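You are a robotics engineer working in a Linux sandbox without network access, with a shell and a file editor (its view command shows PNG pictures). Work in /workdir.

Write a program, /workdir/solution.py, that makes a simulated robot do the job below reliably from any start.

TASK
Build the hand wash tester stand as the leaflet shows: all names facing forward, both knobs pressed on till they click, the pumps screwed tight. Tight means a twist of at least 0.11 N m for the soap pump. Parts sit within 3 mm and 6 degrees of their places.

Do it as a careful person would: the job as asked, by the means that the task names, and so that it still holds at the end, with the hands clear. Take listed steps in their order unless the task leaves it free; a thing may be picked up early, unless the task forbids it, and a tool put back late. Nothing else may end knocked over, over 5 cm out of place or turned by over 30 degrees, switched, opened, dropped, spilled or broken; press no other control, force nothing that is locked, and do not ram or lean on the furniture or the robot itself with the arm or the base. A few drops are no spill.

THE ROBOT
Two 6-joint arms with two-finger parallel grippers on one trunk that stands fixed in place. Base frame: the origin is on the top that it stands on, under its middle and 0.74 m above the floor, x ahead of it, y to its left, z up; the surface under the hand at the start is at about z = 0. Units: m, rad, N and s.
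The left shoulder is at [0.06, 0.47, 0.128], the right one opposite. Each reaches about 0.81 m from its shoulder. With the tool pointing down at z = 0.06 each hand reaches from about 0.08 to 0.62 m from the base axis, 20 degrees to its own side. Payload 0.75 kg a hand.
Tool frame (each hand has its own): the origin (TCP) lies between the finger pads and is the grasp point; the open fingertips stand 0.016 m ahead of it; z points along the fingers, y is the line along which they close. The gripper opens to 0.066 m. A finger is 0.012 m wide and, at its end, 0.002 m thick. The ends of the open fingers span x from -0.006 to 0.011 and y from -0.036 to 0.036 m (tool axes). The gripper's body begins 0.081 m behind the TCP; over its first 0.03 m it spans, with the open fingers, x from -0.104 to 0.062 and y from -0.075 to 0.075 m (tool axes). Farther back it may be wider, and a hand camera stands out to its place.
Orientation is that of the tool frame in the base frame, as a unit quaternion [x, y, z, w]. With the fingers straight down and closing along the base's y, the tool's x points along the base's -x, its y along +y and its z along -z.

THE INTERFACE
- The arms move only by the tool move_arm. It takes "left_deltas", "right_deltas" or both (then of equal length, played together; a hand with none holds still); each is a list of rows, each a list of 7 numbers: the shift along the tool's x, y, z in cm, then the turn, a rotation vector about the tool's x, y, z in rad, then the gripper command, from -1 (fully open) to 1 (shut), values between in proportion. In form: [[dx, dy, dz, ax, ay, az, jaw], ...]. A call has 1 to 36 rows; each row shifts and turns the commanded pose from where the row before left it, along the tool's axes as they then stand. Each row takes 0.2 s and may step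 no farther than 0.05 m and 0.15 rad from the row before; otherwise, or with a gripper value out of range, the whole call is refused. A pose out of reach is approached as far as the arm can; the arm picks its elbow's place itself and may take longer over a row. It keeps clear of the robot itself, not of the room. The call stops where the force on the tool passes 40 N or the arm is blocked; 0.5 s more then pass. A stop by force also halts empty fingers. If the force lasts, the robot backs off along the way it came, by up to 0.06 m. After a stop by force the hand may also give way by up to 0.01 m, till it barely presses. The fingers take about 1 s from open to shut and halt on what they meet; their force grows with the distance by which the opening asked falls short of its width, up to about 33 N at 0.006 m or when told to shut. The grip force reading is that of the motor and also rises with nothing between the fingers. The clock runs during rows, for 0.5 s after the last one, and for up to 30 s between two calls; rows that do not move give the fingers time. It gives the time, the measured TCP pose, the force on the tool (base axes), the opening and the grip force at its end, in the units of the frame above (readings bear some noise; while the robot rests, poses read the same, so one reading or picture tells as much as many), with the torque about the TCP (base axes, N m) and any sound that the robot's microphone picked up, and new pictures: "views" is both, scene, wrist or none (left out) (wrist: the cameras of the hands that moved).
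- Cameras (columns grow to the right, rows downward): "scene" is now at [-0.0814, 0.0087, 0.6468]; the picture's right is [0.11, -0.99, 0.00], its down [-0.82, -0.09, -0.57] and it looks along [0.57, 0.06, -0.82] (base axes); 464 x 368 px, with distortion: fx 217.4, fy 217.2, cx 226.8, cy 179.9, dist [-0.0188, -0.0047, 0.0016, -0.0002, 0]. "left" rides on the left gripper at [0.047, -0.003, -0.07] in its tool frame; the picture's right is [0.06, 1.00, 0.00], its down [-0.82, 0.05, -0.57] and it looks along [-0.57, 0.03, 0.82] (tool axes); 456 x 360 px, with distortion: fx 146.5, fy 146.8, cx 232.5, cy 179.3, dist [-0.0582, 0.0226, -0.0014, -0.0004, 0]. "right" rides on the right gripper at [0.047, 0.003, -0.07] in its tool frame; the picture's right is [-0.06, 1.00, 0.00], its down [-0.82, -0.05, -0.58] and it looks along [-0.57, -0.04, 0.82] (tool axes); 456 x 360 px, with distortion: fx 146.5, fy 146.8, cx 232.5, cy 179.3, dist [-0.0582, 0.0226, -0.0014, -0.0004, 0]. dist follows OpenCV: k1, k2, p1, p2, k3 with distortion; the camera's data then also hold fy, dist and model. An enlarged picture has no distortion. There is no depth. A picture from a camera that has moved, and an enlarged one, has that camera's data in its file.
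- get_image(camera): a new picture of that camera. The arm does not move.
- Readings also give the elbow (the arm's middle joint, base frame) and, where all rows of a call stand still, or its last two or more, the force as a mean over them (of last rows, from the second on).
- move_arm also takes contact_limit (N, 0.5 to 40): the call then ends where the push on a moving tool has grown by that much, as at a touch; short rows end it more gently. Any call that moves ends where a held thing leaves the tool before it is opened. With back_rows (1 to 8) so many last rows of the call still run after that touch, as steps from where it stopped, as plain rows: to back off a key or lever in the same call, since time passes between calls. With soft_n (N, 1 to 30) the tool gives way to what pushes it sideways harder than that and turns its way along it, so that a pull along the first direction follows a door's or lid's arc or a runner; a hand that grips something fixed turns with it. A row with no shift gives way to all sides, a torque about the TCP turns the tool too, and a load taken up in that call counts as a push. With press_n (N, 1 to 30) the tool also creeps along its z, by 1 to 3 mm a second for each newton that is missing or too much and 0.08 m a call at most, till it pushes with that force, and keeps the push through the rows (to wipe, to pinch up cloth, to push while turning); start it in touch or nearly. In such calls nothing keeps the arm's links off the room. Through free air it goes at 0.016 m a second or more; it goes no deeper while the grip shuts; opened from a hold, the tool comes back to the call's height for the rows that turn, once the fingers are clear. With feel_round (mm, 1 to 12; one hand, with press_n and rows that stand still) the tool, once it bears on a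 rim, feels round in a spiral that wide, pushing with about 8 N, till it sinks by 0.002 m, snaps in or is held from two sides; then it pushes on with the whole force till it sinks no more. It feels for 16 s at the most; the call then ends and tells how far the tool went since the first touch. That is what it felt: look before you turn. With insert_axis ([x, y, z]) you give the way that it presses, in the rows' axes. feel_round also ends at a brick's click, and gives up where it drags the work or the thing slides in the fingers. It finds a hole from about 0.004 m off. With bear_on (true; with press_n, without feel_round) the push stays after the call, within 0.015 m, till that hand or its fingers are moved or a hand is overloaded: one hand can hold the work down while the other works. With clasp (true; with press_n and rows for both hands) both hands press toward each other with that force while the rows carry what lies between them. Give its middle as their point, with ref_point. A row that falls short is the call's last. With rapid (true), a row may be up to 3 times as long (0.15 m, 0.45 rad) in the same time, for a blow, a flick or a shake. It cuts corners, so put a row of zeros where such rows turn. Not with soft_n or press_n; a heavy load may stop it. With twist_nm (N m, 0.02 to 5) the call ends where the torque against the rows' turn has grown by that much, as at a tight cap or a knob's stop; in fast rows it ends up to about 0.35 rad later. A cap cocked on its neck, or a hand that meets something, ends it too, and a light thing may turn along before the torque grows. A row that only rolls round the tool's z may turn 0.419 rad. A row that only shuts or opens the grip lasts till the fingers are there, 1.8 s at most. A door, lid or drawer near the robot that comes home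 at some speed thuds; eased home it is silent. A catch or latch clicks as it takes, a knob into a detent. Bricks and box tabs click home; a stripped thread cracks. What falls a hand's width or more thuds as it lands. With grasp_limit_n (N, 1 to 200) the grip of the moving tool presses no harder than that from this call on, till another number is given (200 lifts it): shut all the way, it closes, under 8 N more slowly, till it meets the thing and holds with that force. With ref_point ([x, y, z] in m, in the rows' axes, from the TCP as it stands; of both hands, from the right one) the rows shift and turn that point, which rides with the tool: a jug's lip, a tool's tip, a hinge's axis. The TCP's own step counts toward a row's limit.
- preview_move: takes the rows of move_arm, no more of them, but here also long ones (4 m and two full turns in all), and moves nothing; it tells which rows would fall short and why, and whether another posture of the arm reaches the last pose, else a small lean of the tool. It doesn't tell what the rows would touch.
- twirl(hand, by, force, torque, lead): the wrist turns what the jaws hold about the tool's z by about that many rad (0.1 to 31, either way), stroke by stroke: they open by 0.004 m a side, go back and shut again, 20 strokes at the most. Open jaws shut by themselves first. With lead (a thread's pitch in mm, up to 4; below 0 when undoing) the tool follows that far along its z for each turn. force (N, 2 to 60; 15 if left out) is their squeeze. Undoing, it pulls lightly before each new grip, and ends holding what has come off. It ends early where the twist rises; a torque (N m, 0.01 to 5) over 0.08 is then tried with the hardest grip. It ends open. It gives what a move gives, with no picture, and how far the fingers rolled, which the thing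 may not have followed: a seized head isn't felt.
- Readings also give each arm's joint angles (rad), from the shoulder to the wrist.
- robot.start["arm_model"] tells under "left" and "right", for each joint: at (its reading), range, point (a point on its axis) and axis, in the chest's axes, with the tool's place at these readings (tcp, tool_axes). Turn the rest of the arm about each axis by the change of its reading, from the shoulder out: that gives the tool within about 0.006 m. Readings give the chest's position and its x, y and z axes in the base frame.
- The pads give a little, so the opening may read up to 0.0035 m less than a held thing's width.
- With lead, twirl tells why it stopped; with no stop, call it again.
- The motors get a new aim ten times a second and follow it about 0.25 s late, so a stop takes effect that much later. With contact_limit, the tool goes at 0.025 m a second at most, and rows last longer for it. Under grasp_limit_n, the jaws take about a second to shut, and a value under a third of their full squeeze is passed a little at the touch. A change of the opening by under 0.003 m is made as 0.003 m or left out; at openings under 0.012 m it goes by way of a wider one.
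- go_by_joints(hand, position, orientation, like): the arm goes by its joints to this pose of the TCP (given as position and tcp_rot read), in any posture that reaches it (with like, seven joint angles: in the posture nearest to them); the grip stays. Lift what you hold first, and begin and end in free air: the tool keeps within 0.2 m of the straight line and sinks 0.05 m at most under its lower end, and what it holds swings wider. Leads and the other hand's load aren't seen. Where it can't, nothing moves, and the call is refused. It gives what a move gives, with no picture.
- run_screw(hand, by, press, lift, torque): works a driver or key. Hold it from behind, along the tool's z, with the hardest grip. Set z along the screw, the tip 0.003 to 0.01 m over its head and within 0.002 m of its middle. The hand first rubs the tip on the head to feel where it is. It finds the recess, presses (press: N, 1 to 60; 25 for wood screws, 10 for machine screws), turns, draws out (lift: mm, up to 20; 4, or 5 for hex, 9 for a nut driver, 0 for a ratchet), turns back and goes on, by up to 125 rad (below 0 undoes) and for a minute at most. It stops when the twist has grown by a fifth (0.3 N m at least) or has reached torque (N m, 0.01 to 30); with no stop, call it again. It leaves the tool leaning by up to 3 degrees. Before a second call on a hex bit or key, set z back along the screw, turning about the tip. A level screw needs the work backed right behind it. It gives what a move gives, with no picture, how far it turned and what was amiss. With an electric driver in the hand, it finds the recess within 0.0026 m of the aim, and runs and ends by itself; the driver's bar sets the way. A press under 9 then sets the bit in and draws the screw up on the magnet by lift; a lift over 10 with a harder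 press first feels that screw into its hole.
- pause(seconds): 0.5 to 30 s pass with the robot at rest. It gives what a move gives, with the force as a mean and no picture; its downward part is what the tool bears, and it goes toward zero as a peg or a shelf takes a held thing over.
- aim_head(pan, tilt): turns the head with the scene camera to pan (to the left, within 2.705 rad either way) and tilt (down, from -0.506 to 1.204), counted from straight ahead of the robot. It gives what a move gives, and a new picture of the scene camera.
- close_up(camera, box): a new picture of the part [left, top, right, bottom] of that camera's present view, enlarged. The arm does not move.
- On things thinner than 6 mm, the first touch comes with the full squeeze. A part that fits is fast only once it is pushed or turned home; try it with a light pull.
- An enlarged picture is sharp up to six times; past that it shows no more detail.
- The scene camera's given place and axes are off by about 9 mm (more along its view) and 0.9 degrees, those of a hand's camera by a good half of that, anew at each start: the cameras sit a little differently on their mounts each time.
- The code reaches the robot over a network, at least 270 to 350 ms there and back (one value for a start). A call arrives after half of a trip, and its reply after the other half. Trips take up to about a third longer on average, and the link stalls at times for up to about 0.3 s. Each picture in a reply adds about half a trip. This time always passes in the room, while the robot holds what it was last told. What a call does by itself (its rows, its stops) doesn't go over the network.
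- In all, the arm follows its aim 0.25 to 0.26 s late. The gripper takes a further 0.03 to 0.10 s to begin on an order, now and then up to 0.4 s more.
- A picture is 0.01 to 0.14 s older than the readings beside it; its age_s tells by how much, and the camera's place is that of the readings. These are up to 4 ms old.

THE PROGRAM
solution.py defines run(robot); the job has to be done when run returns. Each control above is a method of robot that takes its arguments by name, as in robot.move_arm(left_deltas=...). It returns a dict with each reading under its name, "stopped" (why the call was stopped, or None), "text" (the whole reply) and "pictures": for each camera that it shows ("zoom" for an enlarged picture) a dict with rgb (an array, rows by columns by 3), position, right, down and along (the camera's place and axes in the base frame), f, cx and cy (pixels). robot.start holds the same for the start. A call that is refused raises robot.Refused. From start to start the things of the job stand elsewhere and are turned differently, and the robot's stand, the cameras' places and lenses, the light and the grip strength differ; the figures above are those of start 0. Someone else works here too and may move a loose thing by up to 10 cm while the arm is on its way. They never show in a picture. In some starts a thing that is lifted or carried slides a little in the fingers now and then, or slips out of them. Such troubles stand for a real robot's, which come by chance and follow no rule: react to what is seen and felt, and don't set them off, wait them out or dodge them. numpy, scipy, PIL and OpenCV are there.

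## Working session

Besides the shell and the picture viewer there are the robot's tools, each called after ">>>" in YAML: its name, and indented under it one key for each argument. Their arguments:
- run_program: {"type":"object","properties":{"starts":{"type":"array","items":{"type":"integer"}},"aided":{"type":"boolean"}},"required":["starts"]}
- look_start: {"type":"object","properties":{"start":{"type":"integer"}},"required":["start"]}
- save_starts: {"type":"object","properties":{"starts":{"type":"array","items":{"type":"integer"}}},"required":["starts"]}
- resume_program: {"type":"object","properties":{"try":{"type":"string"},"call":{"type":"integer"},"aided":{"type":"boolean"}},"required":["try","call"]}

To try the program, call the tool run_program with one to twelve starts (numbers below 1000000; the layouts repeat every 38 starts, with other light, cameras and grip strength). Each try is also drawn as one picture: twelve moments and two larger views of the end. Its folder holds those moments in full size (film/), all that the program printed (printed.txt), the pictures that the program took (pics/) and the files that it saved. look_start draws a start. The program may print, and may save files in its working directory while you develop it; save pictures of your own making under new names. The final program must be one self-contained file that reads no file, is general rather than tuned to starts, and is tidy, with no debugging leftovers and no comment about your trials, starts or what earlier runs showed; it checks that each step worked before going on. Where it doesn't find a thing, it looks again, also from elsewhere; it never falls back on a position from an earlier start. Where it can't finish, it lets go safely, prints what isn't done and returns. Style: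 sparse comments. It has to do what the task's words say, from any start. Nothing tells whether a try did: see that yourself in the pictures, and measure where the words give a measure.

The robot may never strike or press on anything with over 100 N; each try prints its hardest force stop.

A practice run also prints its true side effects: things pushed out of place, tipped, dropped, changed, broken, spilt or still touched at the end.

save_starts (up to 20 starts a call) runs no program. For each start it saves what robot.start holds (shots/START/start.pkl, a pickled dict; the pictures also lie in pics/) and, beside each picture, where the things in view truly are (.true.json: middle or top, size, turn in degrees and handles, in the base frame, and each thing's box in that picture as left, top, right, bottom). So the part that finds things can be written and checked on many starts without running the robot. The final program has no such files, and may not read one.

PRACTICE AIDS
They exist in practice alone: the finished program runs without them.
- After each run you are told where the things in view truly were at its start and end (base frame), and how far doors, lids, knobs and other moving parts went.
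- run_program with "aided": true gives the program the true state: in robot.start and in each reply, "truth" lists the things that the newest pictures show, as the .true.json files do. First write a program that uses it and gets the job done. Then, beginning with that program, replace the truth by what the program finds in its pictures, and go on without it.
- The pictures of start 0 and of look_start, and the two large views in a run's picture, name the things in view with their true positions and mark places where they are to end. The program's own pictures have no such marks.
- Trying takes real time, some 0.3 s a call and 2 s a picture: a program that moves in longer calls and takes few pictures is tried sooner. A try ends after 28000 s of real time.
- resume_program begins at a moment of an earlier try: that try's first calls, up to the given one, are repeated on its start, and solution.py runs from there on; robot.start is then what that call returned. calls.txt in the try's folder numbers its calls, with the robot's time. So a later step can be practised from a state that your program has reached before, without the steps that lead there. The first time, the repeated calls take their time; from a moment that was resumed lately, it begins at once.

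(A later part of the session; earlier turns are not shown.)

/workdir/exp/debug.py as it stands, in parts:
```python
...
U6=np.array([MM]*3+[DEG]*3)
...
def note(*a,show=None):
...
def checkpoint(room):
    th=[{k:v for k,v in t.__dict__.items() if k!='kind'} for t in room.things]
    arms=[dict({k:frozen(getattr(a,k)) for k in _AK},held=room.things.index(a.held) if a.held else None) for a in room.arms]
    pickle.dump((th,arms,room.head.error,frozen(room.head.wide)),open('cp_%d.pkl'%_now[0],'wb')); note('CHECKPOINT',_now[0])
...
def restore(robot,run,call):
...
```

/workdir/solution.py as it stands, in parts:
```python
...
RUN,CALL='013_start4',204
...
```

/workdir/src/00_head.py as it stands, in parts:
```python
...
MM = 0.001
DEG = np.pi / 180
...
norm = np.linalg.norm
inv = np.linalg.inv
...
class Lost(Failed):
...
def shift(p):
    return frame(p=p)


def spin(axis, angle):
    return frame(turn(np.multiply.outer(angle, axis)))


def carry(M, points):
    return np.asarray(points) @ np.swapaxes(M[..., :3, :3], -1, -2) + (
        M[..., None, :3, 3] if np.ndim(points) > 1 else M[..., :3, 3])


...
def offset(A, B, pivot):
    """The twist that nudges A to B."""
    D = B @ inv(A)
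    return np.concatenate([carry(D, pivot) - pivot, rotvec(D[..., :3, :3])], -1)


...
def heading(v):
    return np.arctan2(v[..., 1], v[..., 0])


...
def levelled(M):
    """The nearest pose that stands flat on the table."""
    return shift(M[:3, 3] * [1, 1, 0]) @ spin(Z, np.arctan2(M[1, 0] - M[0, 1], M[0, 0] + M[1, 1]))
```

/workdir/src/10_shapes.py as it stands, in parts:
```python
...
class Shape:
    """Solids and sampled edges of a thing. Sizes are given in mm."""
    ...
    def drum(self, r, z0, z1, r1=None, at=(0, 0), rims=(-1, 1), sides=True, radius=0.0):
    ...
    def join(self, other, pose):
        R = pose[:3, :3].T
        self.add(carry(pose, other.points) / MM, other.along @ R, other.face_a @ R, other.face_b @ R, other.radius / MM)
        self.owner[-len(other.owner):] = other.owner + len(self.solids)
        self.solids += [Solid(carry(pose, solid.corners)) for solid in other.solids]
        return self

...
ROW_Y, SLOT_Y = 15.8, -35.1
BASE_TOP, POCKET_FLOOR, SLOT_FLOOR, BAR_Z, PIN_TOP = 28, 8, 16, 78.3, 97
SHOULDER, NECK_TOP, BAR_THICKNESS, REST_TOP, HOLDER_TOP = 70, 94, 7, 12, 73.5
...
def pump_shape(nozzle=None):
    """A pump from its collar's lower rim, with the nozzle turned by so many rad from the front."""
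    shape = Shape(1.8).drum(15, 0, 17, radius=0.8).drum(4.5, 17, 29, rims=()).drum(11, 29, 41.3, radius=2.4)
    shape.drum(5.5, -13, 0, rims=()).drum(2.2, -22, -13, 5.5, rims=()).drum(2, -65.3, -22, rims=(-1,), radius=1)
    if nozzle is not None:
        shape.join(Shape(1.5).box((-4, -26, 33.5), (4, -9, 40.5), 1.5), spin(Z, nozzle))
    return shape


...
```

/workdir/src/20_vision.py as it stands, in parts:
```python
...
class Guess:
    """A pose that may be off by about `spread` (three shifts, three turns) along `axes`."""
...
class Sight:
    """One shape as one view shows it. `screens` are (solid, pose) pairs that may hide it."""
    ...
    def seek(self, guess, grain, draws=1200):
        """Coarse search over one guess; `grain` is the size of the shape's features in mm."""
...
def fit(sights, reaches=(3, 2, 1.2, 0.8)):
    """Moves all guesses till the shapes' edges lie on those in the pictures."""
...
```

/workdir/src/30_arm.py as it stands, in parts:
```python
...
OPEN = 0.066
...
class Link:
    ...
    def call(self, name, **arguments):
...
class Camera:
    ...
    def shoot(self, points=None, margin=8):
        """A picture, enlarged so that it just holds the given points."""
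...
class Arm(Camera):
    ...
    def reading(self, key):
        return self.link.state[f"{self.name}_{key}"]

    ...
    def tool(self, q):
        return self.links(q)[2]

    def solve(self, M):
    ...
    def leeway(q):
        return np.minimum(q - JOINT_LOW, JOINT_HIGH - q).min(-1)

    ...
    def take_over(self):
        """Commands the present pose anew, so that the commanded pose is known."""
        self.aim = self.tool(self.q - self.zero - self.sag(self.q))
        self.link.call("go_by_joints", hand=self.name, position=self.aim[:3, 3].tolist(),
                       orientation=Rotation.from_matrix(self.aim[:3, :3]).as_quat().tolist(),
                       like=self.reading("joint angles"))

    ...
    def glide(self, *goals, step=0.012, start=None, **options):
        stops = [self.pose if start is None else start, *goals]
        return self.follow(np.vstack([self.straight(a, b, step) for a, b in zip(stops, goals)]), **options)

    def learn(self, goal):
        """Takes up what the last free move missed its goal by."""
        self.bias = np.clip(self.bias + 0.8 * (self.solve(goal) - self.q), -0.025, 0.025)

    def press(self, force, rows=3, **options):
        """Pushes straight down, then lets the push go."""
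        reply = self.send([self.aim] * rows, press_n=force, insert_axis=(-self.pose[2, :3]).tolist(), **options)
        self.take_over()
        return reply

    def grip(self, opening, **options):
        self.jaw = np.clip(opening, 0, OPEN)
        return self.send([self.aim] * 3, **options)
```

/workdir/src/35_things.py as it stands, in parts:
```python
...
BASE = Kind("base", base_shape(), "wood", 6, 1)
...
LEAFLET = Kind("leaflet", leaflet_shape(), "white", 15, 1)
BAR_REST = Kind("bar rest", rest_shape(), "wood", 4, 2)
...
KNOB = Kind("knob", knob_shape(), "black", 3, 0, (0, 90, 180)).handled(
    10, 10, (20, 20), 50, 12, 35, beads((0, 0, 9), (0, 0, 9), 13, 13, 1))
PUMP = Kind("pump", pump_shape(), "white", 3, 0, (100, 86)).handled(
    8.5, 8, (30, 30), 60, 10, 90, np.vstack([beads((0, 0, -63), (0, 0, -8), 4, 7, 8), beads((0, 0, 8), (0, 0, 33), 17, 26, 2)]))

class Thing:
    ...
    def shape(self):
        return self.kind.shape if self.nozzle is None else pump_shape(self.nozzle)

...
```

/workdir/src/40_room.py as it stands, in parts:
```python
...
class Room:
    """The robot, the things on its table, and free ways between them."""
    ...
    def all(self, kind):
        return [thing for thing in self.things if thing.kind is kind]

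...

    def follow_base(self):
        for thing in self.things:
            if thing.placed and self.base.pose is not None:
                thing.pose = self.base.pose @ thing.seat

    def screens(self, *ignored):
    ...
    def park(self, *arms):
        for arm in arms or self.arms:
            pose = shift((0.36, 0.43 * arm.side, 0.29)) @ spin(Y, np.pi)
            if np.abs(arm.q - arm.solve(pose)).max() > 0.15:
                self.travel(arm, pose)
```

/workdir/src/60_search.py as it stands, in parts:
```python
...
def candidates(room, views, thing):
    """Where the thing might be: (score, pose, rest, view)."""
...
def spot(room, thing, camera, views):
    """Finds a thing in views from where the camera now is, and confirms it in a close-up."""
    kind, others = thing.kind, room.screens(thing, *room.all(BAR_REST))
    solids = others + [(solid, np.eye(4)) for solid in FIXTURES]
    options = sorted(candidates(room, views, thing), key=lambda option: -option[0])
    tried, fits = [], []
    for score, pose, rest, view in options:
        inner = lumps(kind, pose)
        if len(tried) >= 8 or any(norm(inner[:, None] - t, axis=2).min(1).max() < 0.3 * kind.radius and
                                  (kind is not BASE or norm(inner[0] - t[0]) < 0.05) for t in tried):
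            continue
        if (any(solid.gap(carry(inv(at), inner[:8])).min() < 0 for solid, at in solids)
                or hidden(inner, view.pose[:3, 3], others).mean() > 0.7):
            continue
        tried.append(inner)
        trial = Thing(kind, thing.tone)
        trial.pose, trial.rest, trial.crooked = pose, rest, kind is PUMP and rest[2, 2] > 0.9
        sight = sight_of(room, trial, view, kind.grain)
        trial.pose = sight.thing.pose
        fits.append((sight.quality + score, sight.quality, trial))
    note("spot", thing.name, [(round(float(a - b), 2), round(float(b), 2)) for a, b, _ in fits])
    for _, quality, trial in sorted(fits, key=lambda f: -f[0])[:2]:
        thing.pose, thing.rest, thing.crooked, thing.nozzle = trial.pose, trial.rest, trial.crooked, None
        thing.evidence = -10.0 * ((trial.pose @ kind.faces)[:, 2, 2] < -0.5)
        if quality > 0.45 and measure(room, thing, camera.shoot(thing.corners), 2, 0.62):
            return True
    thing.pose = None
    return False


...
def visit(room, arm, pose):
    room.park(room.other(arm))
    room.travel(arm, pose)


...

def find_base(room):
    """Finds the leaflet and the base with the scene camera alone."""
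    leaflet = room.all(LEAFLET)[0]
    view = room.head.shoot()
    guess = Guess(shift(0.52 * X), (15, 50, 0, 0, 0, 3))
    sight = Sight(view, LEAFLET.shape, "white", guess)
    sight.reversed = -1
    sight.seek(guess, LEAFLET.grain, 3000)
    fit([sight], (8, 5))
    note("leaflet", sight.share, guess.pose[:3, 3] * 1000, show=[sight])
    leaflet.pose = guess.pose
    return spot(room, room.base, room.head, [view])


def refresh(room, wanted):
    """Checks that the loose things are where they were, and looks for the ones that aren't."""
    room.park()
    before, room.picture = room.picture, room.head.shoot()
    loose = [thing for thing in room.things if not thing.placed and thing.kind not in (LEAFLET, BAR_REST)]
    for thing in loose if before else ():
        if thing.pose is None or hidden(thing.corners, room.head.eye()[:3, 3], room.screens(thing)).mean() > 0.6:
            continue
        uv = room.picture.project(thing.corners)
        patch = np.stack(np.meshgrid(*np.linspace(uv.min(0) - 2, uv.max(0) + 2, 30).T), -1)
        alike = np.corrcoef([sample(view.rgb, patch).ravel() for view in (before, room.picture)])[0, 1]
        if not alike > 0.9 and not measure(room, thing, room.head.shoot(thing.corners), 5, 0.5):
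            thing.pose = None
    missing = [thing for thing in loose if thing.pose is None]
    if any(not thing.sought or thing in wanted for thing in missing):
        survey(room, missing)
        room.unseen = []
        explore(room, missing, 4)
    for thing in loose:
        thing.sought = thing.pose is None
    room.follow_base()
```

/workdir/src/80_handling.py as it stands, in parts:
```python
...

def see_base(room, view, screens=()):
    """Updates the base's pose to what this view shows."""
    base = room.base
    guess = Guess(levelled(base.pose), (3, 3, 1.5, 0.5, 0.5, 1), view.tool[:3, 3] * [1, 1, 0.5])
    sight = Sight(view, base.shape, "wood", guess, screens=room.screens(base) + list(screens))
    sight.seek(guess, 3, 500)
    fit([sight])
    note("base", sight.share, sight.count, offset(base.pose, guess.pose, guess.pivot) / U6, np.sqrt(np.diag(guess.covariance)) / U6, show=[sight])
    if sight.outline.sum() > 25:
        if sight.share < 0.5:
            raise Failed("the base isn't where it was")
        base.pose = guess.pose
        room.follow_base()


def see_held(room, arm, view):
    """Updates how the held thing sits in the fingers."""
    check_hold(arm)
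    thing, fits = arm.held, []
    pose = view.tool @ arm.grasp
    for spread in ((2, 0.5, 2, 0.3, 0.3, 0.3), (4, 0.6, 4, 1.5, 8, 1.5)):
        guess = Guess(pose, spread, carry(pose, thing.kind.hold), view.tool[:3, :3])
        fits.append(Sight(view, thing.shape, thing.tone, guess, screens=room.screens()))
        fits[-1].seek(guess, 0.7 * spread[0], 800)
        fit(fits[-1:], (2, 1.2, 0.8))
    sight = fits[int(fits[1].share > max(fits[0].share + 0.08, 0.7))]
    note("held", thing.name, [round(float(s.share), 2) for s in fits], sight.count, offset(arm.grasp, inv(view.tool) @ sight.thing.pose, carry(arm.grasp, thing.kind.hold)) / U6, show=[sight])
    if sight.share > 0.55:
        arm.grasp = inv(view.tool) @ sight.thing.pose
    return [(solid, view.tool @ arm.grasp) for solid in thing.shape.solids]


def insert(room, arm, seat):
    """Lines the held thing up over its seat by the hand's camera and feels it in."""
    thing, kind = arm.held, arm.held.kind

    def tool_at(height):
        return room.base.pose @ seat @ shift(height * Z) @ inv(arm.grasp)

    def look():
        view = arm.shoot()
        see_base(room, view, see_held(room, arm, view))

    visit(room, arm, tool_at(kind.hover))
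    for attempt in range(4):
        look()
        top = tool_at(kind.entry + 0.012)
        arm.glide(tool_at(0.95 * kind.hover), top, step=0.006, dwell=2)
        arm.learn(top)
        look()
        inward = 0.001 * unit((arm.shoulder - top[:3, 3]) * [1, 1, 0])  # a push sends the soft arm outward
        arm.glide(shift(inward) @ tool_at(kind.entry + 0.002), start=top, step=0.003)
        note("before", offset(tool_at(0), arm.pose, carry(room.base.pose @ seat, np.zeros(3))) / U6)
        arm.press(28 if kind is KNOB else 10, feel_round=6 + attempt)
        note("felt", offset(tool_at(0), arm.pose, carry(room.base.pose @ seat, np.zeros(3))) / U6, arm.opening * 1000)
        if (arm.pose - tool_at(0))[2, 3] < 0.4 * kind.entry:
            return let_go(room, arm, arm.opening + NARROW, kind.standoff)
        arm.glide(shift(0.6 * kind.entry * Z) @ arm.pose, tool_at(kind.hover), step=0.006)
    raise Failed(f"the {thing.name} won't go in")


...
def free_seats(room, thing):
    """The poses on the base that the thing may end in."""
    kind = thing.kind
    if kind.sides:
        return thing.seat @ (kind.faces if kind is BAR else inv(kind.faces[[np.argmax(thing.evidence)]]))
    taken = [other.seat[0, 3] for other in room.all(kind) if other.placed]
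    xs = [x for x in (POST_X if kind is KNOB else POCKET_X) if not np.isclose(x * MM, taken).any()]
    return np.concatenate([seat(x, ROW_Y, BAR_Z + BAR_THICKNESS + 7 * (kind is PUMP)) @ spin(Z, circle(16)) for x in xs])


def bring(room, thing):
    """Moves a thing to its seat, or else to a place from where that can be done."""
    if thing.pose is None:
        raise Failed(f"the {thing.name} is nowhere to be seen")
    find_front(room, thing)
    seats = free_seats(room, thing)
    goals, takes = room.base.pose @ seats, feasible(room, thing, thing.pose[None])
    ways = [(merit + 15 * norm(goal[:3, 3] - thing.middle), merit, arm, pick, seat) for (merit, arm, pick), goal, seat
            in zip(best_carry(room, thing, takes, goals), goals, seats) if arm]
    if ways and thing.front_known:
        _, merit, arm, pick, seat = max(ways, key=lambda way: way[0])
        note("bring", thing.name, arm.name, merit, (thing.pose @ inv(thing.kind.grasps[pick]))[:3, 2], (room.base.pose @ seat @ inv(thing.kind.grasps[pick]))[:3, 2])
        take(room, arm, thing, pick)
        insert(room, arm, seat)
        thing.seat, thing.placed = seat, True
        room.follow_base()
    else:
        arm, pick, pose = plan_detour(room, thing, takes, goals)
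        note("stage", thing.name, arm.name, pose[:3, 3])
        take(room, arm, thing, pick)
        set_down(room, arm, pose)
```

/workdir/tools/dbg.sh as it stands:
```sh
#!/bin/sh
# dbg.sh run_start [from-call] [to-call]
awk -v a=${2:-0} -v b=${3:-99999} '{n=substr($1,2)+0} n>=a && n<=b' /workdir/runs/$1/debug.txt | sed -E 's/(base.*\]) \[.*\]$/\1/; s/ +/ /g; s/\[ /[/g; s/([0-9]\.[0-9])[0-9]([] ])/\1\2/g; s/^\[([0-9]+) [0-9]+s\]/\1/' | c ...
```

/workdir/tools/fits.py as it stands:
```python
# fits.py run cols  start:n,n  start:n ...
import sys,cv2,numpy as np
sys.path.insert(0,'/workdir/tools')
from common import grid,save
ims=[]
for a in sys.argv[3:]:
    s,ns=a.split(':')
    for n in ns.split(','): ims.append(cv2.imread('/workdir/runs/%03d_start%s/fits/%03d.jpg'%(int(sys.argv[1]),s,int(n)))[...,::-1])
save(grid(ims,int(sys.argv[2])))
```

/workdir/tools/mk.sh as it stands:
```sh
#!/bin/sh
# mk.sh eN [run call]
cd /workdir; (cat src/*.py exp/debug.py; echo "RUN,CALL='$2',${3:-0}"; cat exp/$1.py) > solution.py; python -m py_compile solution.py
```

View /workdir/view/a.png

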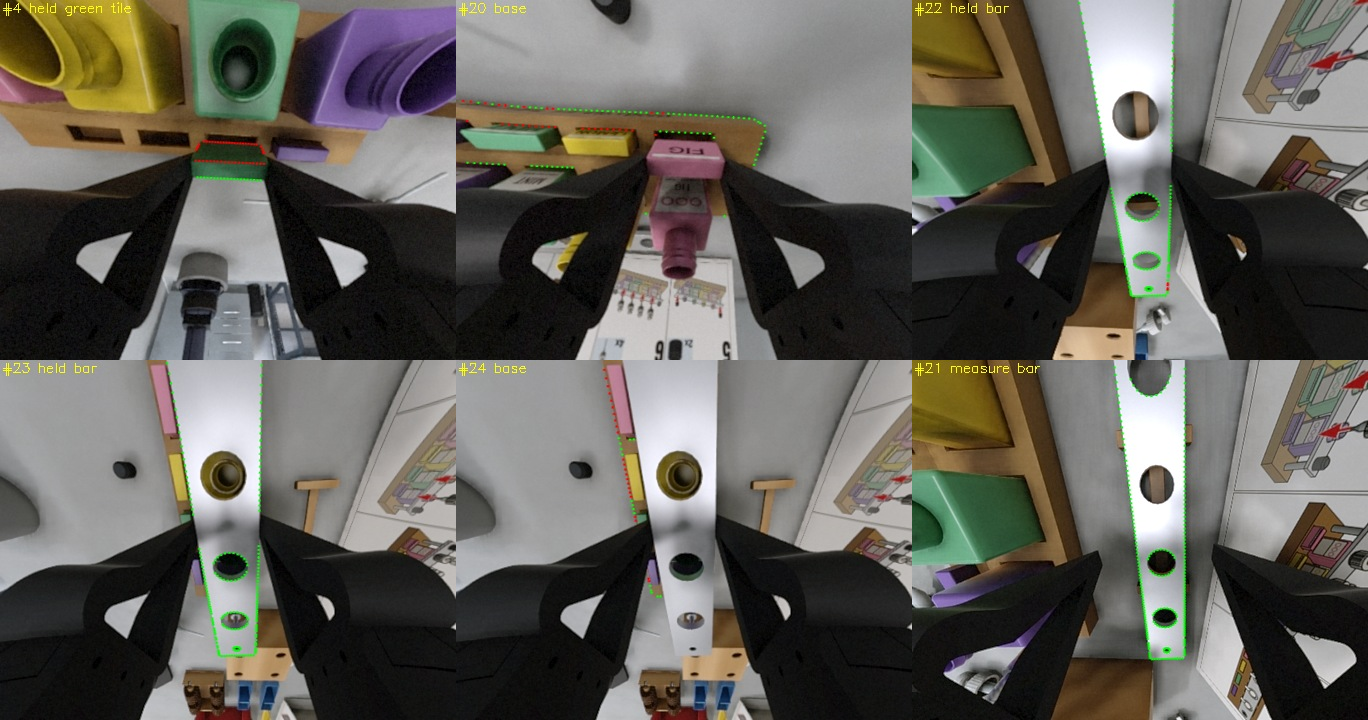

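```bash
cd /workdir && python - <<'E'
p='src/80_handling.py'; s=open(p).read()
a=s.index("def see_base("); b=s.index("def see_held(")
s=s[:a]+'''def see_base(room, view, screens=()):
    """Updates the base's pose to what this view shows of it and of the things on it."""
    base = room.base
    guess = Guess(levelled(base.pose), (2.5, 2.5, 1.2, 0.4, 0.4, 0.8), view.tool[:3, 3] * [1, 1, 0.5])
    sights = [Sight(view, Shape(thing.shape.step).join(thing.shape, inv(base.pose) @ thing.pose), thing.tone, guess,
                    screens=room.screens(thing) + list(screens))
              for thing in room.things if thing is base or thing.placed and thing.kind.sides]
    fit(sights, (4, 2.5, 1.5, 1))
    count, expected = sum(s.count for s in sights), sum(s.outline.sum() for s in sights)
    note("base", count / max(expected, 1), count, offset(base.pose, guess.pose, guess.pivot) / U6, np.sqrt(np.diag(guess.covariance)) / U6, show=sights)
    if count < 0.4 * (expected - 30):
        raise Lost(base)
    if count > max(0.5 * expected, 40):
        base.pose = guess.pose
        room.follow_base()


'''+s[b:]
open(p,'w').write(s)
E
tools/mk.sh e8 015_start4 264
```

```text
(no output)
```

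>>> resume_program:
  try: "015_start4"
  call: 264
  aided: true

```text
start 4: the program crashed; ended at 825 s after 37 calls; force stops 0; side effects: none; picture: runs/016_start4/film.png
truly, at the start (base frame, m): tester base middle [0.319, 0.011, 0.048], turned -86.0 degrees; pink tester bottle middle [0.506, 0.274, 0.047], turned -123.0 degrees; pink scent tile middle [0.277, 0.234, 0.015], turned -164.0 degrees; yellow tester bottle middle [0.583, 0.388, 0.047], turned 126.0 degrees; yellow scent tile middle [0.134, 0.235, 0.015], turned -175.0 degrees; green tester bottle middle [0.358, 0.386, 0.047], turned -39.0 degrees; green scent tile middle [0.131, 0.134, 0.015], turned -101.0 degrees; purple tester bottle middle [0.395, 0.225, 0.047], turned -23.0 degrees; purple scent tile middle [0.115, 0.024, 0.015], turned 142.0 degrees; locking bar middle [0.447, -0.029, 0.015], turned -86.0 degrees; soap pump middle [0.453, -0.367, 0.019], turned 77.0 degrees; soap pump middle [0.217, -0.097, 0.019], turned -55.0 degrees; soap pump middle [0.229, -0.252, 0.019], turned -143.0 degrees; soap pump middle [0.385, -0.38, 0.019], turned -143.0 degrees; locking knob middle [0.202, 0.046, 0.009], turned 50.0 degrees; locking knob middle [0.189, -0.194, 0.009], turned 79.0 degrees
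truly, at the end (base frame, m): tester base middle [0.318, 0.01, 0.048], turned -87.0 degrees; pink tester bottle middle [0.33, 0.1, 0.055], turned -87.0 degrees; pink scent tile middle [0.279, 0.098, 0.031], turned -87.0 degrees; yellow tester bottle middle [0.333, 0.041, 0.055], turned -87.0 degrees; yellow scent tile middle [0.282, 0.038, 0.031], turned -87.0 degrees; green tester bottle middle [0.337, -0.019, 0.055], turned -87.0 degrees; green scent tile middle [0.285, -0.022, 0.031], turned -86.0 degrees; purple tester bottle middle [0.34, -0.079, 0.055], turned -87.0 degrees; purple scent tile middle [0.289, -0.081, 0.031], turned -87.0 degrees; locking bar middle [0.335, 0.012, 0.082], turned -87.0 degrees; soap pump middle [0.453, -0.367, 0.019], turned 77.0 degrees; soap pump middle [0.217, -0.097, 0.019], turned -55.0 degrees; soap pump middle [0.229, -0.252, 0.019], turned -143.0 degrees; soap pump middle [0.385, -0.38, 0.019], turned -143.0 degrees; locking knob middle [0.202, 0.046, 0.009], turned 50.0 degrees; locking knob middle [0.189, -0.194, 0.009], turned 79.0 degrees
Traceback (most recent call last):
  File "solution.py", line 1683, in run
    try: bring(room,t)
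         ~~~~~^^^^^^^^
  File "solution.py", line 1610, in bring
    goals, takes = room.base.pose @ seats, feasible(room, thing, thing.pose[None])
                   ~~~~~~~~~~~~~~~^~~~~~~
ValueError: matmul: Input operand 0 does not have enough dimensions (has 0, gufunc core with signature (n?,k),(k,m?)->(n?,m?) requires 1)
```

```bash
cd /workdir; tools/dbg.sh 016_start4 | tail -100
```

```text
266 CHECKPOINT 266
266 bring bar right -0.8 [-0.0 0.1 -0.9] [-0. 0.1 -0.9]
268#1 measure bar 1.0 0.767 [0.3 0.8 1.5 -0.2 0.0 0.0]
270 at grasp [-1.3 -1.4 2.0 -0.1 0.2 0.1]
271 gripped bar 39.3 32.7
273#2 held bar [0.97, 0.9] 165 [0.3 0.0 0.1 -0.0 -0.0 0.1]
275#3 held bar [0.96, 0.9] 164 [-0.0 0.0 0.0 -0.0 -0.0 -0.0]
275#4 base 0.689 91 [0.0 -0.8 0.4 -0.0 0.3 -0.1]
277#5 held bar [0.99, 0.9] 169 [0.1 -0.0 -0.2 -0.0 -0.0 -0.0]
277#6 base 0.765 101 [0.1 -0.0 0.8 0.1 -0.0 -0.0]
278 before [-1.7 0.5 17.8 -0.1 0.0 0. ]
279 >> move_arm {'press_n': 10, 'feel_round': 6} the right: [-0.0008, 0.0004, -0.0021]
280 felt [-0.0 2.4 -1.8 1.7 -0.6 -1.4] 39.6
285#7 measure base 0.0 0.544 [-0.6 -0.5 -0.7 -0.2 -0.1 -0.0]
291 spot base [(0.26, 0.17), (0.25, 0.0), (0.25, 0.0)]
293 spot base []
296 spot base []
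298 spot base []
301 spot base []
301 CHECKPOINT 301
```

```bash
cd /workdir && python - <<'E'
p='src/80_handling.py'; s=open(p).read()
a=s.index("def see_base("); b=s.index("def see_held(")
s=s[:a]+s[b:]
s=s.replace("""        see_base(room, view, see_held(room, arm, view))
""","""        if not see_base(room, view, see_held(room, arm, view)):
            raise Lost(room.base)
""")
s=s.replace("""        arm.glide(shift(inward) @ tool_at(kind.entry + 0.002), start=top, step=0.003)
""","""        arm.glide(*[shift(inward) @ tool_at(kind.entry + h) for h in (0.007, -0.006)], start=top, step=0.003)
""")
s=s.replace("""        arm.press(28 if kind is KNOB else 10, feel_round=6 + attempt)
""","""        feeling = {"feel_round": 6 + attempt} if (arm.pose - tool_at(kind.entry))[2, 3] > -0.004 else {}
        arm.press(28 if kind is KNOB else 10, 3 if feeling else 12, **feeling)
""")
open(p,'w').write(s)

p='src/60_search.py'; s=open(p).read()
s=s.replace("""any(norm(inner[:, None] - t, axis=2).min(1).max() < 0.3 * kind.radius and
                                  (kind is not BASE or norm(inner[0] - t[0]) < 0.05) for t in tried):""","""any(norm(inner[:, None] - t, axis=2).min(1).max() < 0.3 * kind.radius for t in tried):""")
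a=s.index("def find_base("); b=s.index("def refresh(")
s=s[:a]+'''def find_leaflet(room):
    guess = Guess(shift(0.52 * X), (15, 50, 0, 0, 0, 3))
    sight = Sight(room.head.shoot(), LEAFLET.shape, "white", guess)
    sight.reversed = -1
    sight.seek(guess, LEAFLET.grain, 3000)
    fit([sight], (8, 5))
    note("leaflet", sight.share, guess.pose[:3, 3] * 1000, show=[sight])
    room.all(LEAFLET)[0].pose = guess.pose


def fit_stand(room, view, pose, slack=2.5, screens=()):
    """Fits the base with all that is on it: its pose, and how many edge samples were found and expected."""
    room.put_base(levelled(pose))
    guess = Guess(room.base.pose, (slack, slack, 1.2, 0.4, 0.4, slack / 3), room.base.middle)
    sights = [Sight(view, Shape(thing.shape.step).join(thing.shape, inv(guess.pose) @ thing.pose), thing.tone, guess,
                    screens=room.screens(thing) + list(screens))
              for thing in room.things if thing is room.base or thing.placed and thing.kind.sides]
    if slack > 3:
        sights[0].seek(guess, slack, 800)
    fit(sights, (4, 2.5, 1.5, 1))
    found, expected = sum(s.count for s in sights), sum(s.outline.sum() for s in sights)
    note("base", found / max(expected, 1), found, offset(pose, guess.pose, view.pose[:3, 3] * [1, 1, 0]) / U6, np.sqrt(np.diag(guess.covariance)) / U6, show=sights)
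    room.put_base(pose)
    return guess.pose, found, expected


def see_base(room, view, screens=(), slack=2.5):
    """Updates the base's pose, if the view shows enough of it. False if it isn't there."""
    pose, found, expected = fit_stand(room, view, room.base.pose, slack, screens)
    if found > max(0.55 * expected, 40):
        room.put_base(pose)
    return found > 0.55 * (expected - 50)


def find_base(room):
    room.put_base(None)
    view, tried, fits = room.head.shoot(), [], []
    for _, pose, _, _ in sorted(candidates(room, [view], room.base), key=lambda option: -option[0]):
        corners = carry(pose, BASE.shape.corners)
        if len(tried) < 8 and all(np.abs(corners - other).max() > 0.025 for other in tried):
            tried.append(corners)
            fits.append(fit_stand(room, view, pose, 6))
    for pose, _, _ in sorted(fits, key=lambda f: -f[1] / (f[2] + 20))[:2]:
        room.put_base(pose)
        if see_base(room, room.head.shoot(room.base.corners)):
            return room.put_base(levelled(room.base.pose))
    room.put_base(None)


'''+s[b:]
s=s.replace("""    loose = [thing for thing in room.things if not thing.placed and thing.kind not in (LEAFLET, BAR_REST)]
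""","""    if room.base.pose is None or not see_base(room, room.picture, slack=5):
        find_base(room)
    loose = [thing for thing in room.things if not thing.placed and thing.kind not in (BASE, LEAFLET, BAR_REST)]
""")
s=s.replace("    room.follow_base()\n","")
open(p,'w').write(s)
p='src/40_room.py'; s=open(p).read()
s=s.replace("""    def follow_base(self):
        for thing in self.things:
            if thing.placed and self.base.pose is not None:
                thing.pose = self.base.pose @ thing.seat
""","""    def put_base(self, pose):
        self.base.pose = pose
        for thing in self.things:
            if thing.placed:
                thing.pose = None if pose is None else pose @ thing.seat
""")
open(p,'w').write(s)
p='src/80_handling.py'; s=open(p).read()
s=s.replace("""        thing.seat, thing.placed = seat, True
        room.follow_base()
""","""        thing.seat, thing.placed, thing.pose = seat, True, room.base.pose @ seat
""")
open(p,'w').write(s)
E
grep -n follow_base src/*; tools/mk.sh e8 015_start4 264
```

```text
(no output)
```

>>> resume_program:
  try: "015_start4"
  call: 264
  aided: true

```text
start 4: the program ran to its end; ended at 1005 s after 103 calls; force stops 0; side effects: tester pump1 is still touched; picture: runs/017_start4/film.png
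truly, at the start (base frame, m): tester base middle [0.319, 0.011, 0.048], turned -86.0 degrees; pink tester bottle middle [0.506, 0.274, 0.047], turned -123.0 degrees; pink scent tile middle [0.277, 0.234, 0.015], turned -164.0 degrees; yellow tester bottle middle [0.583, 0.388, 0.047], turned 126.0 degrees; yellow scent tile middle [0.134, 0.235, 0.015], turned -175.0 degrees; green tester bottle middle [0.358, 0.386, 0.047], turned -39.0 degrees; green scent tile middle [0.131, 0.134, 0.015], turned -101.0 degrees; purple tester bottle middle [0.395, 0.225, 0.047], turned -23.0 degrees; purple scent tile middle [0.115, 0.024, 0.015], turned 142.0 degrees; locking bar middle [0.447, -0.029, 0.015], turned -86.0 degrees; soap pump middle [0.453, -0.367, 0.019], turned 77.0 degrees; soap pump middle [0.217, -0.097, 0.019], turned -55.0 degrees; soap pump middle [0.229, -0.252, 0.019], turned -143.0 degrees; soap pump middle [0.385, -0.38, 0.019], turned -143.0 degrees; locking knob middle [0.202, 0.046, 0.009], turned 50.0 degrees; locking knob middle [0.189, -0.194, 0.009], turned 79.0 degrees
truly, at the end (base frame, m): tester base middle [0.318, 0.01, 0.048], turned -87.0 degrees; pink tester bottle middle [0.329, 0.1, 0.055], turned -87.0 degrees; pink scent tile middle [0.278, 0.097, 0.031], turned -87.0 degrees; yellow tester bottle middle [0.333, 0.041, 0.055], turned -87.0 degrees; yellow scent tile middle [0.282, 0.037, 0.031], turned -87.0 degrees; green tester bottle middle [0.337, -0.02, 0.055], turned -87.0 degrees; green scent tile middle [0.285, -0.022, 0.031], turned -86.0 degrees; purple tester bottle middle [0.34, -0.079, 0.055], turned -87.0 degrees; purple scent tile middle [0.289, -0.082, 0.031], turned -87.0 degrees; locking bar middle [0.334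, 0.01, 0.082], turned -87.0 degrees; soap pump middle [0.453, -0.367, 0.019], turned 77.0 degrees; soap pump middle [0.327, 0.106, 0.165], turned -160.0 degrees; soap pump middle [0.229, -0.252, 0.019], turned -144.0 degrees; soap pump middle [0.385, -0.38, 0.019], turned -143.0 degrees; locking knob middle [0.342, -0.125, 0.095], turned 164.0 degrees; locking knob middle [0.326, 0.146, 0.095], turned 15.0 degrees
the knob isn't where it was
the pump won't go in
```

```bash
cd /workdir; tools/dbg.sh 017_start4 | tail -100
```

```text
266#1 base 0.869 490 [0.5 -0.5 4.0 0.0 0.5 -0.0]
266 CHECKPOINT 266
266 bring bar right -0.795 [-0.0 0.1 -0.9] [-0.0 0.1 -0.9]
268#2 measure bar 1.0 0.7 [0.2 0.6 1.6 -0.2 0.0 -0.0]
270 at grasp [0.6 0.2 4.0 0.1 -0.2 0.0]
271 gripped bar 39.3 33.2
273#3 held bar [0.99, 0.9] 169 [0.7 0.0 0.1 -0.0 -0.0 0.1]
275#4 held bar [0.96, 0.9] 163 [-0. 0. 0.0 -0.0 0. -0.0]
275#5 base 0.781 100 [-0.6 0.1 0.7 -0.0 -0.1 -0.0]
277#6 held bar [0.97, 0.9] 165 [0.0 -0.0 -0.0 -0.0 0.1 -0.0]
277#7 base 0.728 115 [0.2 -0.0 0.3 0.0 -0.1 0.0]
278 before [0.6 0.9 17.3 0.7 -0.4 0.0]
279 >> move_arm {'press_n': 10, 'feel_round': 6} the right: [-0.0019, -0.0015, -0.0017]
280 felt [-0.9 0.5 -1.6 2.5 -1.0 -0.4] 39.3
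284#8 base 0.883 505 [0.0 -0.5 -0.3 -0.0 0.1 -0.0]
284 CHECKPOINT 284
284 bring knob left -2.935 [0. -0.5 -0.8] [-0.4 -0.2 -0.8]
286#9 measure knob 0.976 1.0 [1.0 -0.4 0.4 0.0 -0.0 0. ]
288 at grasp [3.5 -1.6 1.6 -0.4 0.0 0.4]
289 gripped knob 18.6 32.8
291#10 held knob [0.87, 0.8] 26 [-0.2 -0.2 -0.0 -0.0 0. -0. ]
293#11 held knob [0.9, 0.9] 27 [-0.2 -0.0 0.1 -0. -0. -0. ]
293#12 base 0.716 363 [-1.6 -0.3 1. -0.1 -0.3 0.0]
295#13 held knob [0.9, 0.9] 27 [-0.1 0.0 0.3 0. -0. 0. ]
295#14 base 0.801 366 [0.6 0.0 0.2 0.0 -0.3 -0.1 ]
296 before [2.6 1.2 8.8 -0.3 -0.4 0.2]
297 >> move_arm {'press_n': 28, 'feel_round': 6} the left: [-0.0038, 0.0001, -0.0111] | heard: snap | stopped in row 3 (left hand): SANK.
298 felt [-0.3 -0.2 -2.1 -2.5 -1.3 1.0] 18.6
302#15 base 0.864 465 [1.1 -0.3 2.3 0.1 0.6 0.0]
302 CHECKPOINT 302
302 bring knob right -1.473 [-0. -0. -1.] [-0. -0. -1.]
304#16 measure knob 0.0 1.0 [0. -0. 0.0 0.0 -0. 0. ]
304 FAILED the knob isn't where it was
306#17 base 0.894 499 [-0.0 0.1 0.1 -0. 0.0 -0.0]
312 spot knob [(0.91, 1.0), (0.83, 1.0), (0.8, 0.86), (0.8, 0.8), (0.78, 0.81), (0.77, 0.6), (0.76, 0.55), (0.75, 0.75)]
313#18 measure knob 0.962 1.0 [0.1 -0.0 -0. -0.0 -0.0 -0. ]
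313 CHECKPOINT 313
313 bring knob right -1.734 [-0.0 0.1 -0.9] [-0.1 -0.1 -0.9]
315#19 measure knob 0.976 1.0 [-0.3 -0.5 -0.5 -0.0 -0.0 -0. ]
317 at grasp [0.9 0.6 -0.3 0.1 -0.1 0.1]
318 gripped knob 18.4 32.8
320#20 held knob [0.97, 0.9] 28 [-0.4 -0.0 0.6 -0. -0.0 -0. ]
322#21 held knob [0.93, 0.9] 27 [-0.0 -0.0 0.1 -0. -0.0 -0. ]
322#22 base 0.836 184 [-0.6 1.3 0.2 -0.0 -0.1 -0.2]
324#23 held knob [0.86, 0.8] 25 [0.0 0.0 -0.1 -0. 0. -0. ]
324#24 base 0.8 186 [0.3 -0.1 0.0 -0.0 0.0 0.0]
325 before [1.9 -1.8 12.1 0.5 -0.3 0.0]
326 >> move_arm {'press_n': 28, 'feel_round': 6} the right: [-0.0017, 0.0018, -0.0108] | heard: snap | stopped in row 3 (right hand): SANK.
327 felt [0.6 0.8 1.1 1.1 -1.1 -0.4 ] 18.4
331#25 base 0.811 475 [-0.1 -2.9 0.9 0.0 0.1 0.2]
331 CHECKPOINT 331
331 bring pump right -3.578 [0.0 0.3 -0.9] [0.8 0.4 -0.1]
333#26 measure pump 0.832 1.0 [0.2 -0.3 -2.5 -1.1 0.1 0.5]
335 at grasp [-0.2 0.0 0.7 0.1 0.1 0.0]
336 gripped pump 29.0 33.1
338#27 held pump [0.62, 0.5] 90 [-0.4 -0.4 -0.3 0.0 0.0 -0.4]
340#28 held pump [0.81, 0.5] 118 [1.3 0.2 -1.3 0.0 0.0 -0.1 ]
340#29 base 0.0 0 [-0. -0. 0.1 0.0 -0.0 0. ]
342#30 held pump [0.82, 0.4] 74 [-0.3 0.2 0.3 -0.0 -0.0 0.0]
342#31 base 0.7 102 [-0.9 0.1 -0.0 0.1 -0.4 0.4]
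343 before [0.6 -0.8 10.3 0.8 -0.1 -0.3 ]
344 >> move_arm {'press_n': 10, 'feel_round': 6} the right: [0.0005, 0.0012, -0.0051] | stopped in row 3 (right hand): SANK.
345 felt [1.4 1.2 5.1 1.1 -0.9 -0.0] 29.0
347#32 held pump [0.8, 0.5] 112 [0.1 -0.0 -0.7 0.0 -0. -0.0]
347#33 base 0.0 0 [0. 0. 0.2 -0.1 0.3 0. ]
349#34 held pump [0.71, 0.5] 52 [-0.2 0.2 0.2 -0. -0.0 -0.0]
349#35 base 0.701 110 [-0.2 0.0 0.5 -0.0 0.4 -0.0]
350 before [-1.4 0.9 10.6 0.4 -0.3 0.2]
351 >> move_arm {'press_n': 10, 'feel_round': 7} the right: [0.0014, -0.0011, -0.0056] | stopped in row 3 (right hand): SANK.
352 felt [0.3 1.2 5.1 1.2 -1.2 -0.2 ] 29.0
354#36 held pump [0.84, 0.5] 119 [-0. -0.1 -0.4 0.0 0.0 -0.1]
354#37 base 0.0 0 [0. -0. -0.3 -0.0 -0.0 0. ]
356#38 held pump [0.77, 0.5] 60 [-0.0 0.1 0.2 -0. -0.0 -0.0]
356#39 base 0.719 110 [0.6 0.0 -0.1 0.0 -0.2 0.0]
357 before [-2.8 0.1 9.8 0.2 -0.7 0.3]
358 >> move_arm {'press_n': 10, 'feel_round': 8} the right: [-0.0012, -0.0049, -0.0002]
359 felt [-3.5 -3.8 10.0 2.0 -1.7 0.3] 28.8
361#40 held pump [0.78, 0.5] 109 [-0.2 0.0 -0.1 -0.0 -0.0 0.0]
361#41 base 0.0 0 [-0. -0. -0.2 -0.1 0.2 0. ]
363#42 held pump [0.67, 0.5] 52 [0.1 0.0 -0.0 -0. -0.0 -0. ]
363#43 base 0.684 106 [-0.2 -0.3 -0.3 -0.0 0.0 0.2]
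364 before [-0.7 0.0 5.6 -0.0 -0.0 0.0]
366 felt [1.2 1.1 5.5 1.0 -1.8 0.1] 28.8
367 FAILED the pump won't go in
```

```bash
cd /workdir
python tools/fits.py 17 3 4:16,26,27,28,30,31
```

```text
(no output)
```

View /workdir/view/a.png

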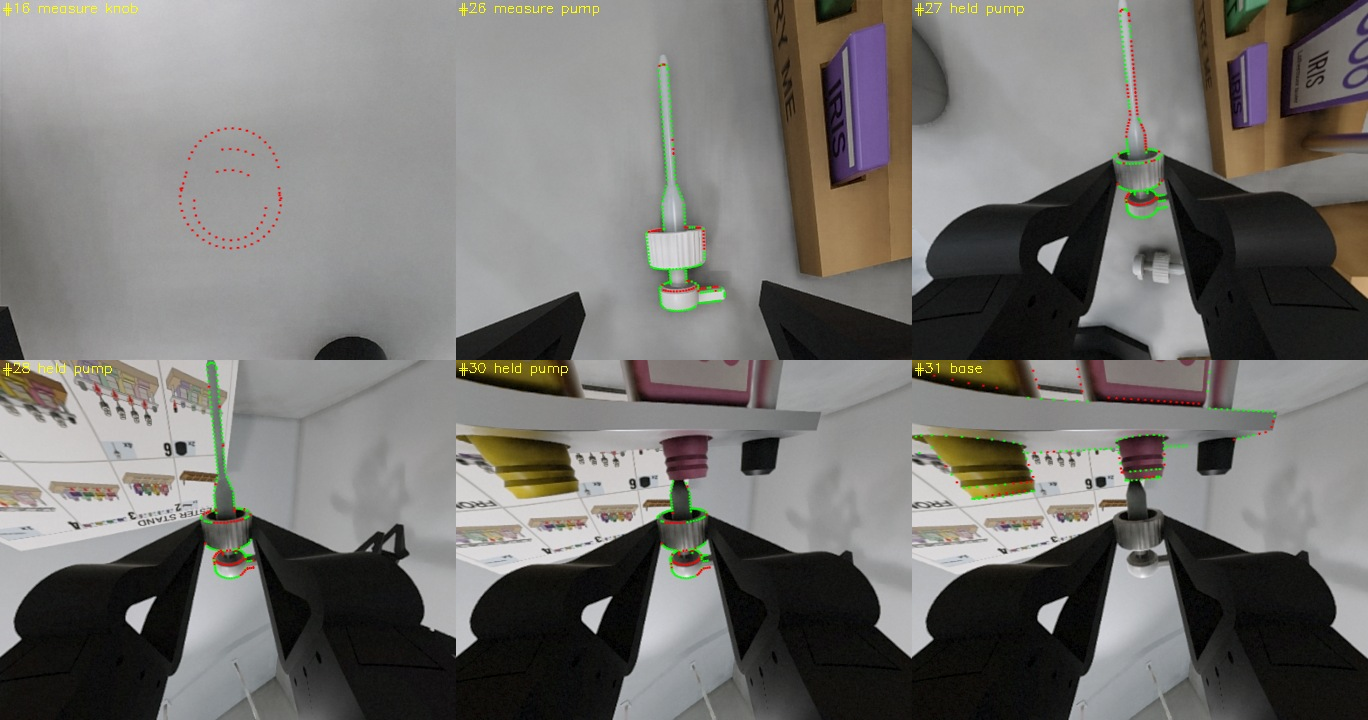

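```bash
cd /workdir && python - <<'E'
p='src/10_shapes.py'; s=open(p).read()
s=s.replace("BASE_TOP, POCKET_FLOOR, SLOT_FLOOR, BAR_Z, PIN_TOP = 28, 8, 16, 78.3, 97","BASE_TOP, POCKET_FLOOR, SLOT_FLOOR, BAR_Z, PIN_TOP, THREAD_TOP = 28, 8, 16, 78.5, 97, 97.7")
s=s.replace(".drum(2, -65.3, -22, rims=(-1,), radius=1)",".drum(2, -62.5, -22, rims=())\n    shape.drum(0.9, -66, -62.5, 2, rims=(-1,), sides=False)")
open(p,'w').write(s)
p='src/80_handling.py'; s=open(p).read()
s=s.replace("BAR_Z + BAR_THICKNESS + 7 * (kind is PUMP))","THREAD_TOP if kind is PUMP else BAR_Z + BAR_THICKNESS)")
open(p,'w').write(s)
p='src/35_things.py'; s=open(p).read()
s=s.replace("8.5, 8, (30, 30), 60, 10, 90,","8.5, 8, (30, 30), 60, 5, 85,")
open(p,'w').write(s)
E
cat > exp/e9.py <<'E'
def truth(room,t):
    r=room.link.call('get_image',camera='scene')
    c=[x for x in r['truth'] if 'pump' in x['name']]
    x=min(c,key=lambda x:norm(np.array(x['centre'])-t.middle)); return x['centre'],x['yaw'],x['tilt']
def run(robot):
    room=restore(robot,RUN,CALL)
    t=room.all(PUMP)[0]
    if not t.placed:
        bring(room,t); room.park(); checkpoint(room)
    note('truth',truth(room,t))
    arm=min(room.arms,key=lambda a:norm(a.shoulder-t.middle))
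    noz=heading(-(t.pose@spin(Z,t.nozzle))[:3,1]); note('nozzle',noz/DEG)
    tools=shift(t.pose[:3,3]+.022*Z)@spin(Z,noz+np.array([-.6,0,.6,np.pi-.6,np.pi,np.pi+.6]))@spin(Y,np.pi)@shift(-.002*X)
    q=arm.solve(tools); k=np.argmin(np.where(arm.leeway(q)>0,q[:,5],9)); tool=tools[k]; note(q[k])
    arm.jaw=OPEN; visit(room,arm,shift(.06*Z)@tool); v=arm.shoot(); see_base(room,v)
    G=Guess(t.pose,(1,1,2,3,3,10)); s=Sight(arm.shoot(t.corners[:72],25),t.shape,'white',G,screens=room.screens(t)); s.seek(G,3,800); fit([s]); note('pump',s.share,offset(t.pose,G.pose,t.pose[:3,3])/U6,show=[s])
    tool=shift(t.pose[:3,3]+.022*Z-carry(tool,.002*X))@tool
    near=shift(.008*Z)@tool; arm.jaw=.044
    arm.glide(shift(.05*Z)@tool,near,step=.008,dwell=2); arm.learn(near); arm.glide(tool,start=near,step=.003)
    arm.grip(0,grasp_limit_n=15)
    def state(): note('z',(arm.pose-tool)[:3,3]/MM,'j6',arm.q[5],'w',arm.opening*1000,arm.reading('contact_force'),arm.reading('torque'),truth(room,t))
    state()
    while arm.q[5]<2.2:
        r=room.link.call('move_arm',**{arm.name+'_deltas':[[0,0,0,0,0,.08,1]]*8},press_n=3,twist_nm=.15); state()
        if r['stopped']: break
    arm.take_over(); checkpoint(room)
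    arm.grip(.04); arm.glide(shift(.06*Z)@arm.pose,step=.008); state(); checkpoint(room)
E
tools/mk.sh e9 017_start4 331
```

```text
(no output)
```

>>> resume_program:
  try: "017_start4"
  call: 331
  aided: true

```text
start 4: the program ran to its end; ended at 1038 s after 55 calls; force stops 0; side effects: none; picture: runs/018_start4/film.png
truly, at the start (base frame, m): tester base middle [0.319, 0.011, 0.048], turned -86.0 degrees; pink tester bottle middle [0.506, 0.274, 0.047], turned -123.0 degrees; pink scent tile middle [0.277, 0.234, 0.015], turned -164.0 degrees; yellow tester bottle middle [0.583, 0.388, 0.047], turned 126.0 degrees; yellow scent tile middle [0.134, 0.235, 0.015], turned -175.0 degrees; green tester bottle middle [0.358, 0.386, 0.047], turned -39.0 degrees; green scent tile middle [0.131, 0.134, 0.015], turned -101.0 degrees; purple tester bottle middle [0.395, 0.225, 0.047], turned -23.0 degrees; purple scent tile middle [0.115, 0.024, 0.015], turned 142.0 degrees; locking bar middle [0.447, -0.029, 0.015], turned -86.0 degrees; soap pump middle [0.453, -0.367, 0.019], turned 77.0 degrees; soap pump middle [0.217, -0.097, 0.019], turned -55.0 degrees; soap pump middle [0.229, -0.252, 0.019], turned -143.0 degrees; soap pump middle [0.385, -0.38, 0.019], turned -143.0 degrees; locking knob middle [0.202, 0.046, 0.009], turned 50.0 degrees; locking knob middle [0.189, -0.194, 0.009], turned 79.0 degrees
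truly, at the end (base frame, m): tester base middle [0.319, 0.009, 0.048], turned -87.0 degrees; pink tester bottle middle [0.33, 0.1, 0.055], turned -87.0 degrees; pink scent tile middle [0.279, 0.097, 0.031], turned -87.0 degrees; yellow tester bottle middle [0.333, 0.04, 0.055], turned -87.0 degrees; yellow scent tile middle [0.282, 0.037, 0.031], turned -87.0 degrees; green tester bottle middle [0.337, -0.02, 0.055], turned -87.0 degrees; green scent tile middle [0.285, -0.023, 0.031], turned -86.0 degrees; purple tester bottle middle [0.34, -0.08, 0.055], turned -87.0 degrees; purple scent tile middle [0.289, -0.082, 0.031], turned -87.0 degrees; locking bar middle [0.335, 0.01, 0.082], turned -87.0 degrees; soap pump middle [0.453, -0.367, 0.019], turned 77.0 degrees; soap pump middle [0.325, 0.103, 0.081], turned -125.0 degrees; soap pump middle [0.229, -0.252, 0.019], turned -144.0 degrees; soap pump middle [0.385, -0.38, 0.019], turned -143.0 degrees; locking knob middle [0.342, -0.126, 0.095], turned 164.0 degrees; locking knob middle [0.327, 0.146, 0.095], turned 15.0 degrees
```

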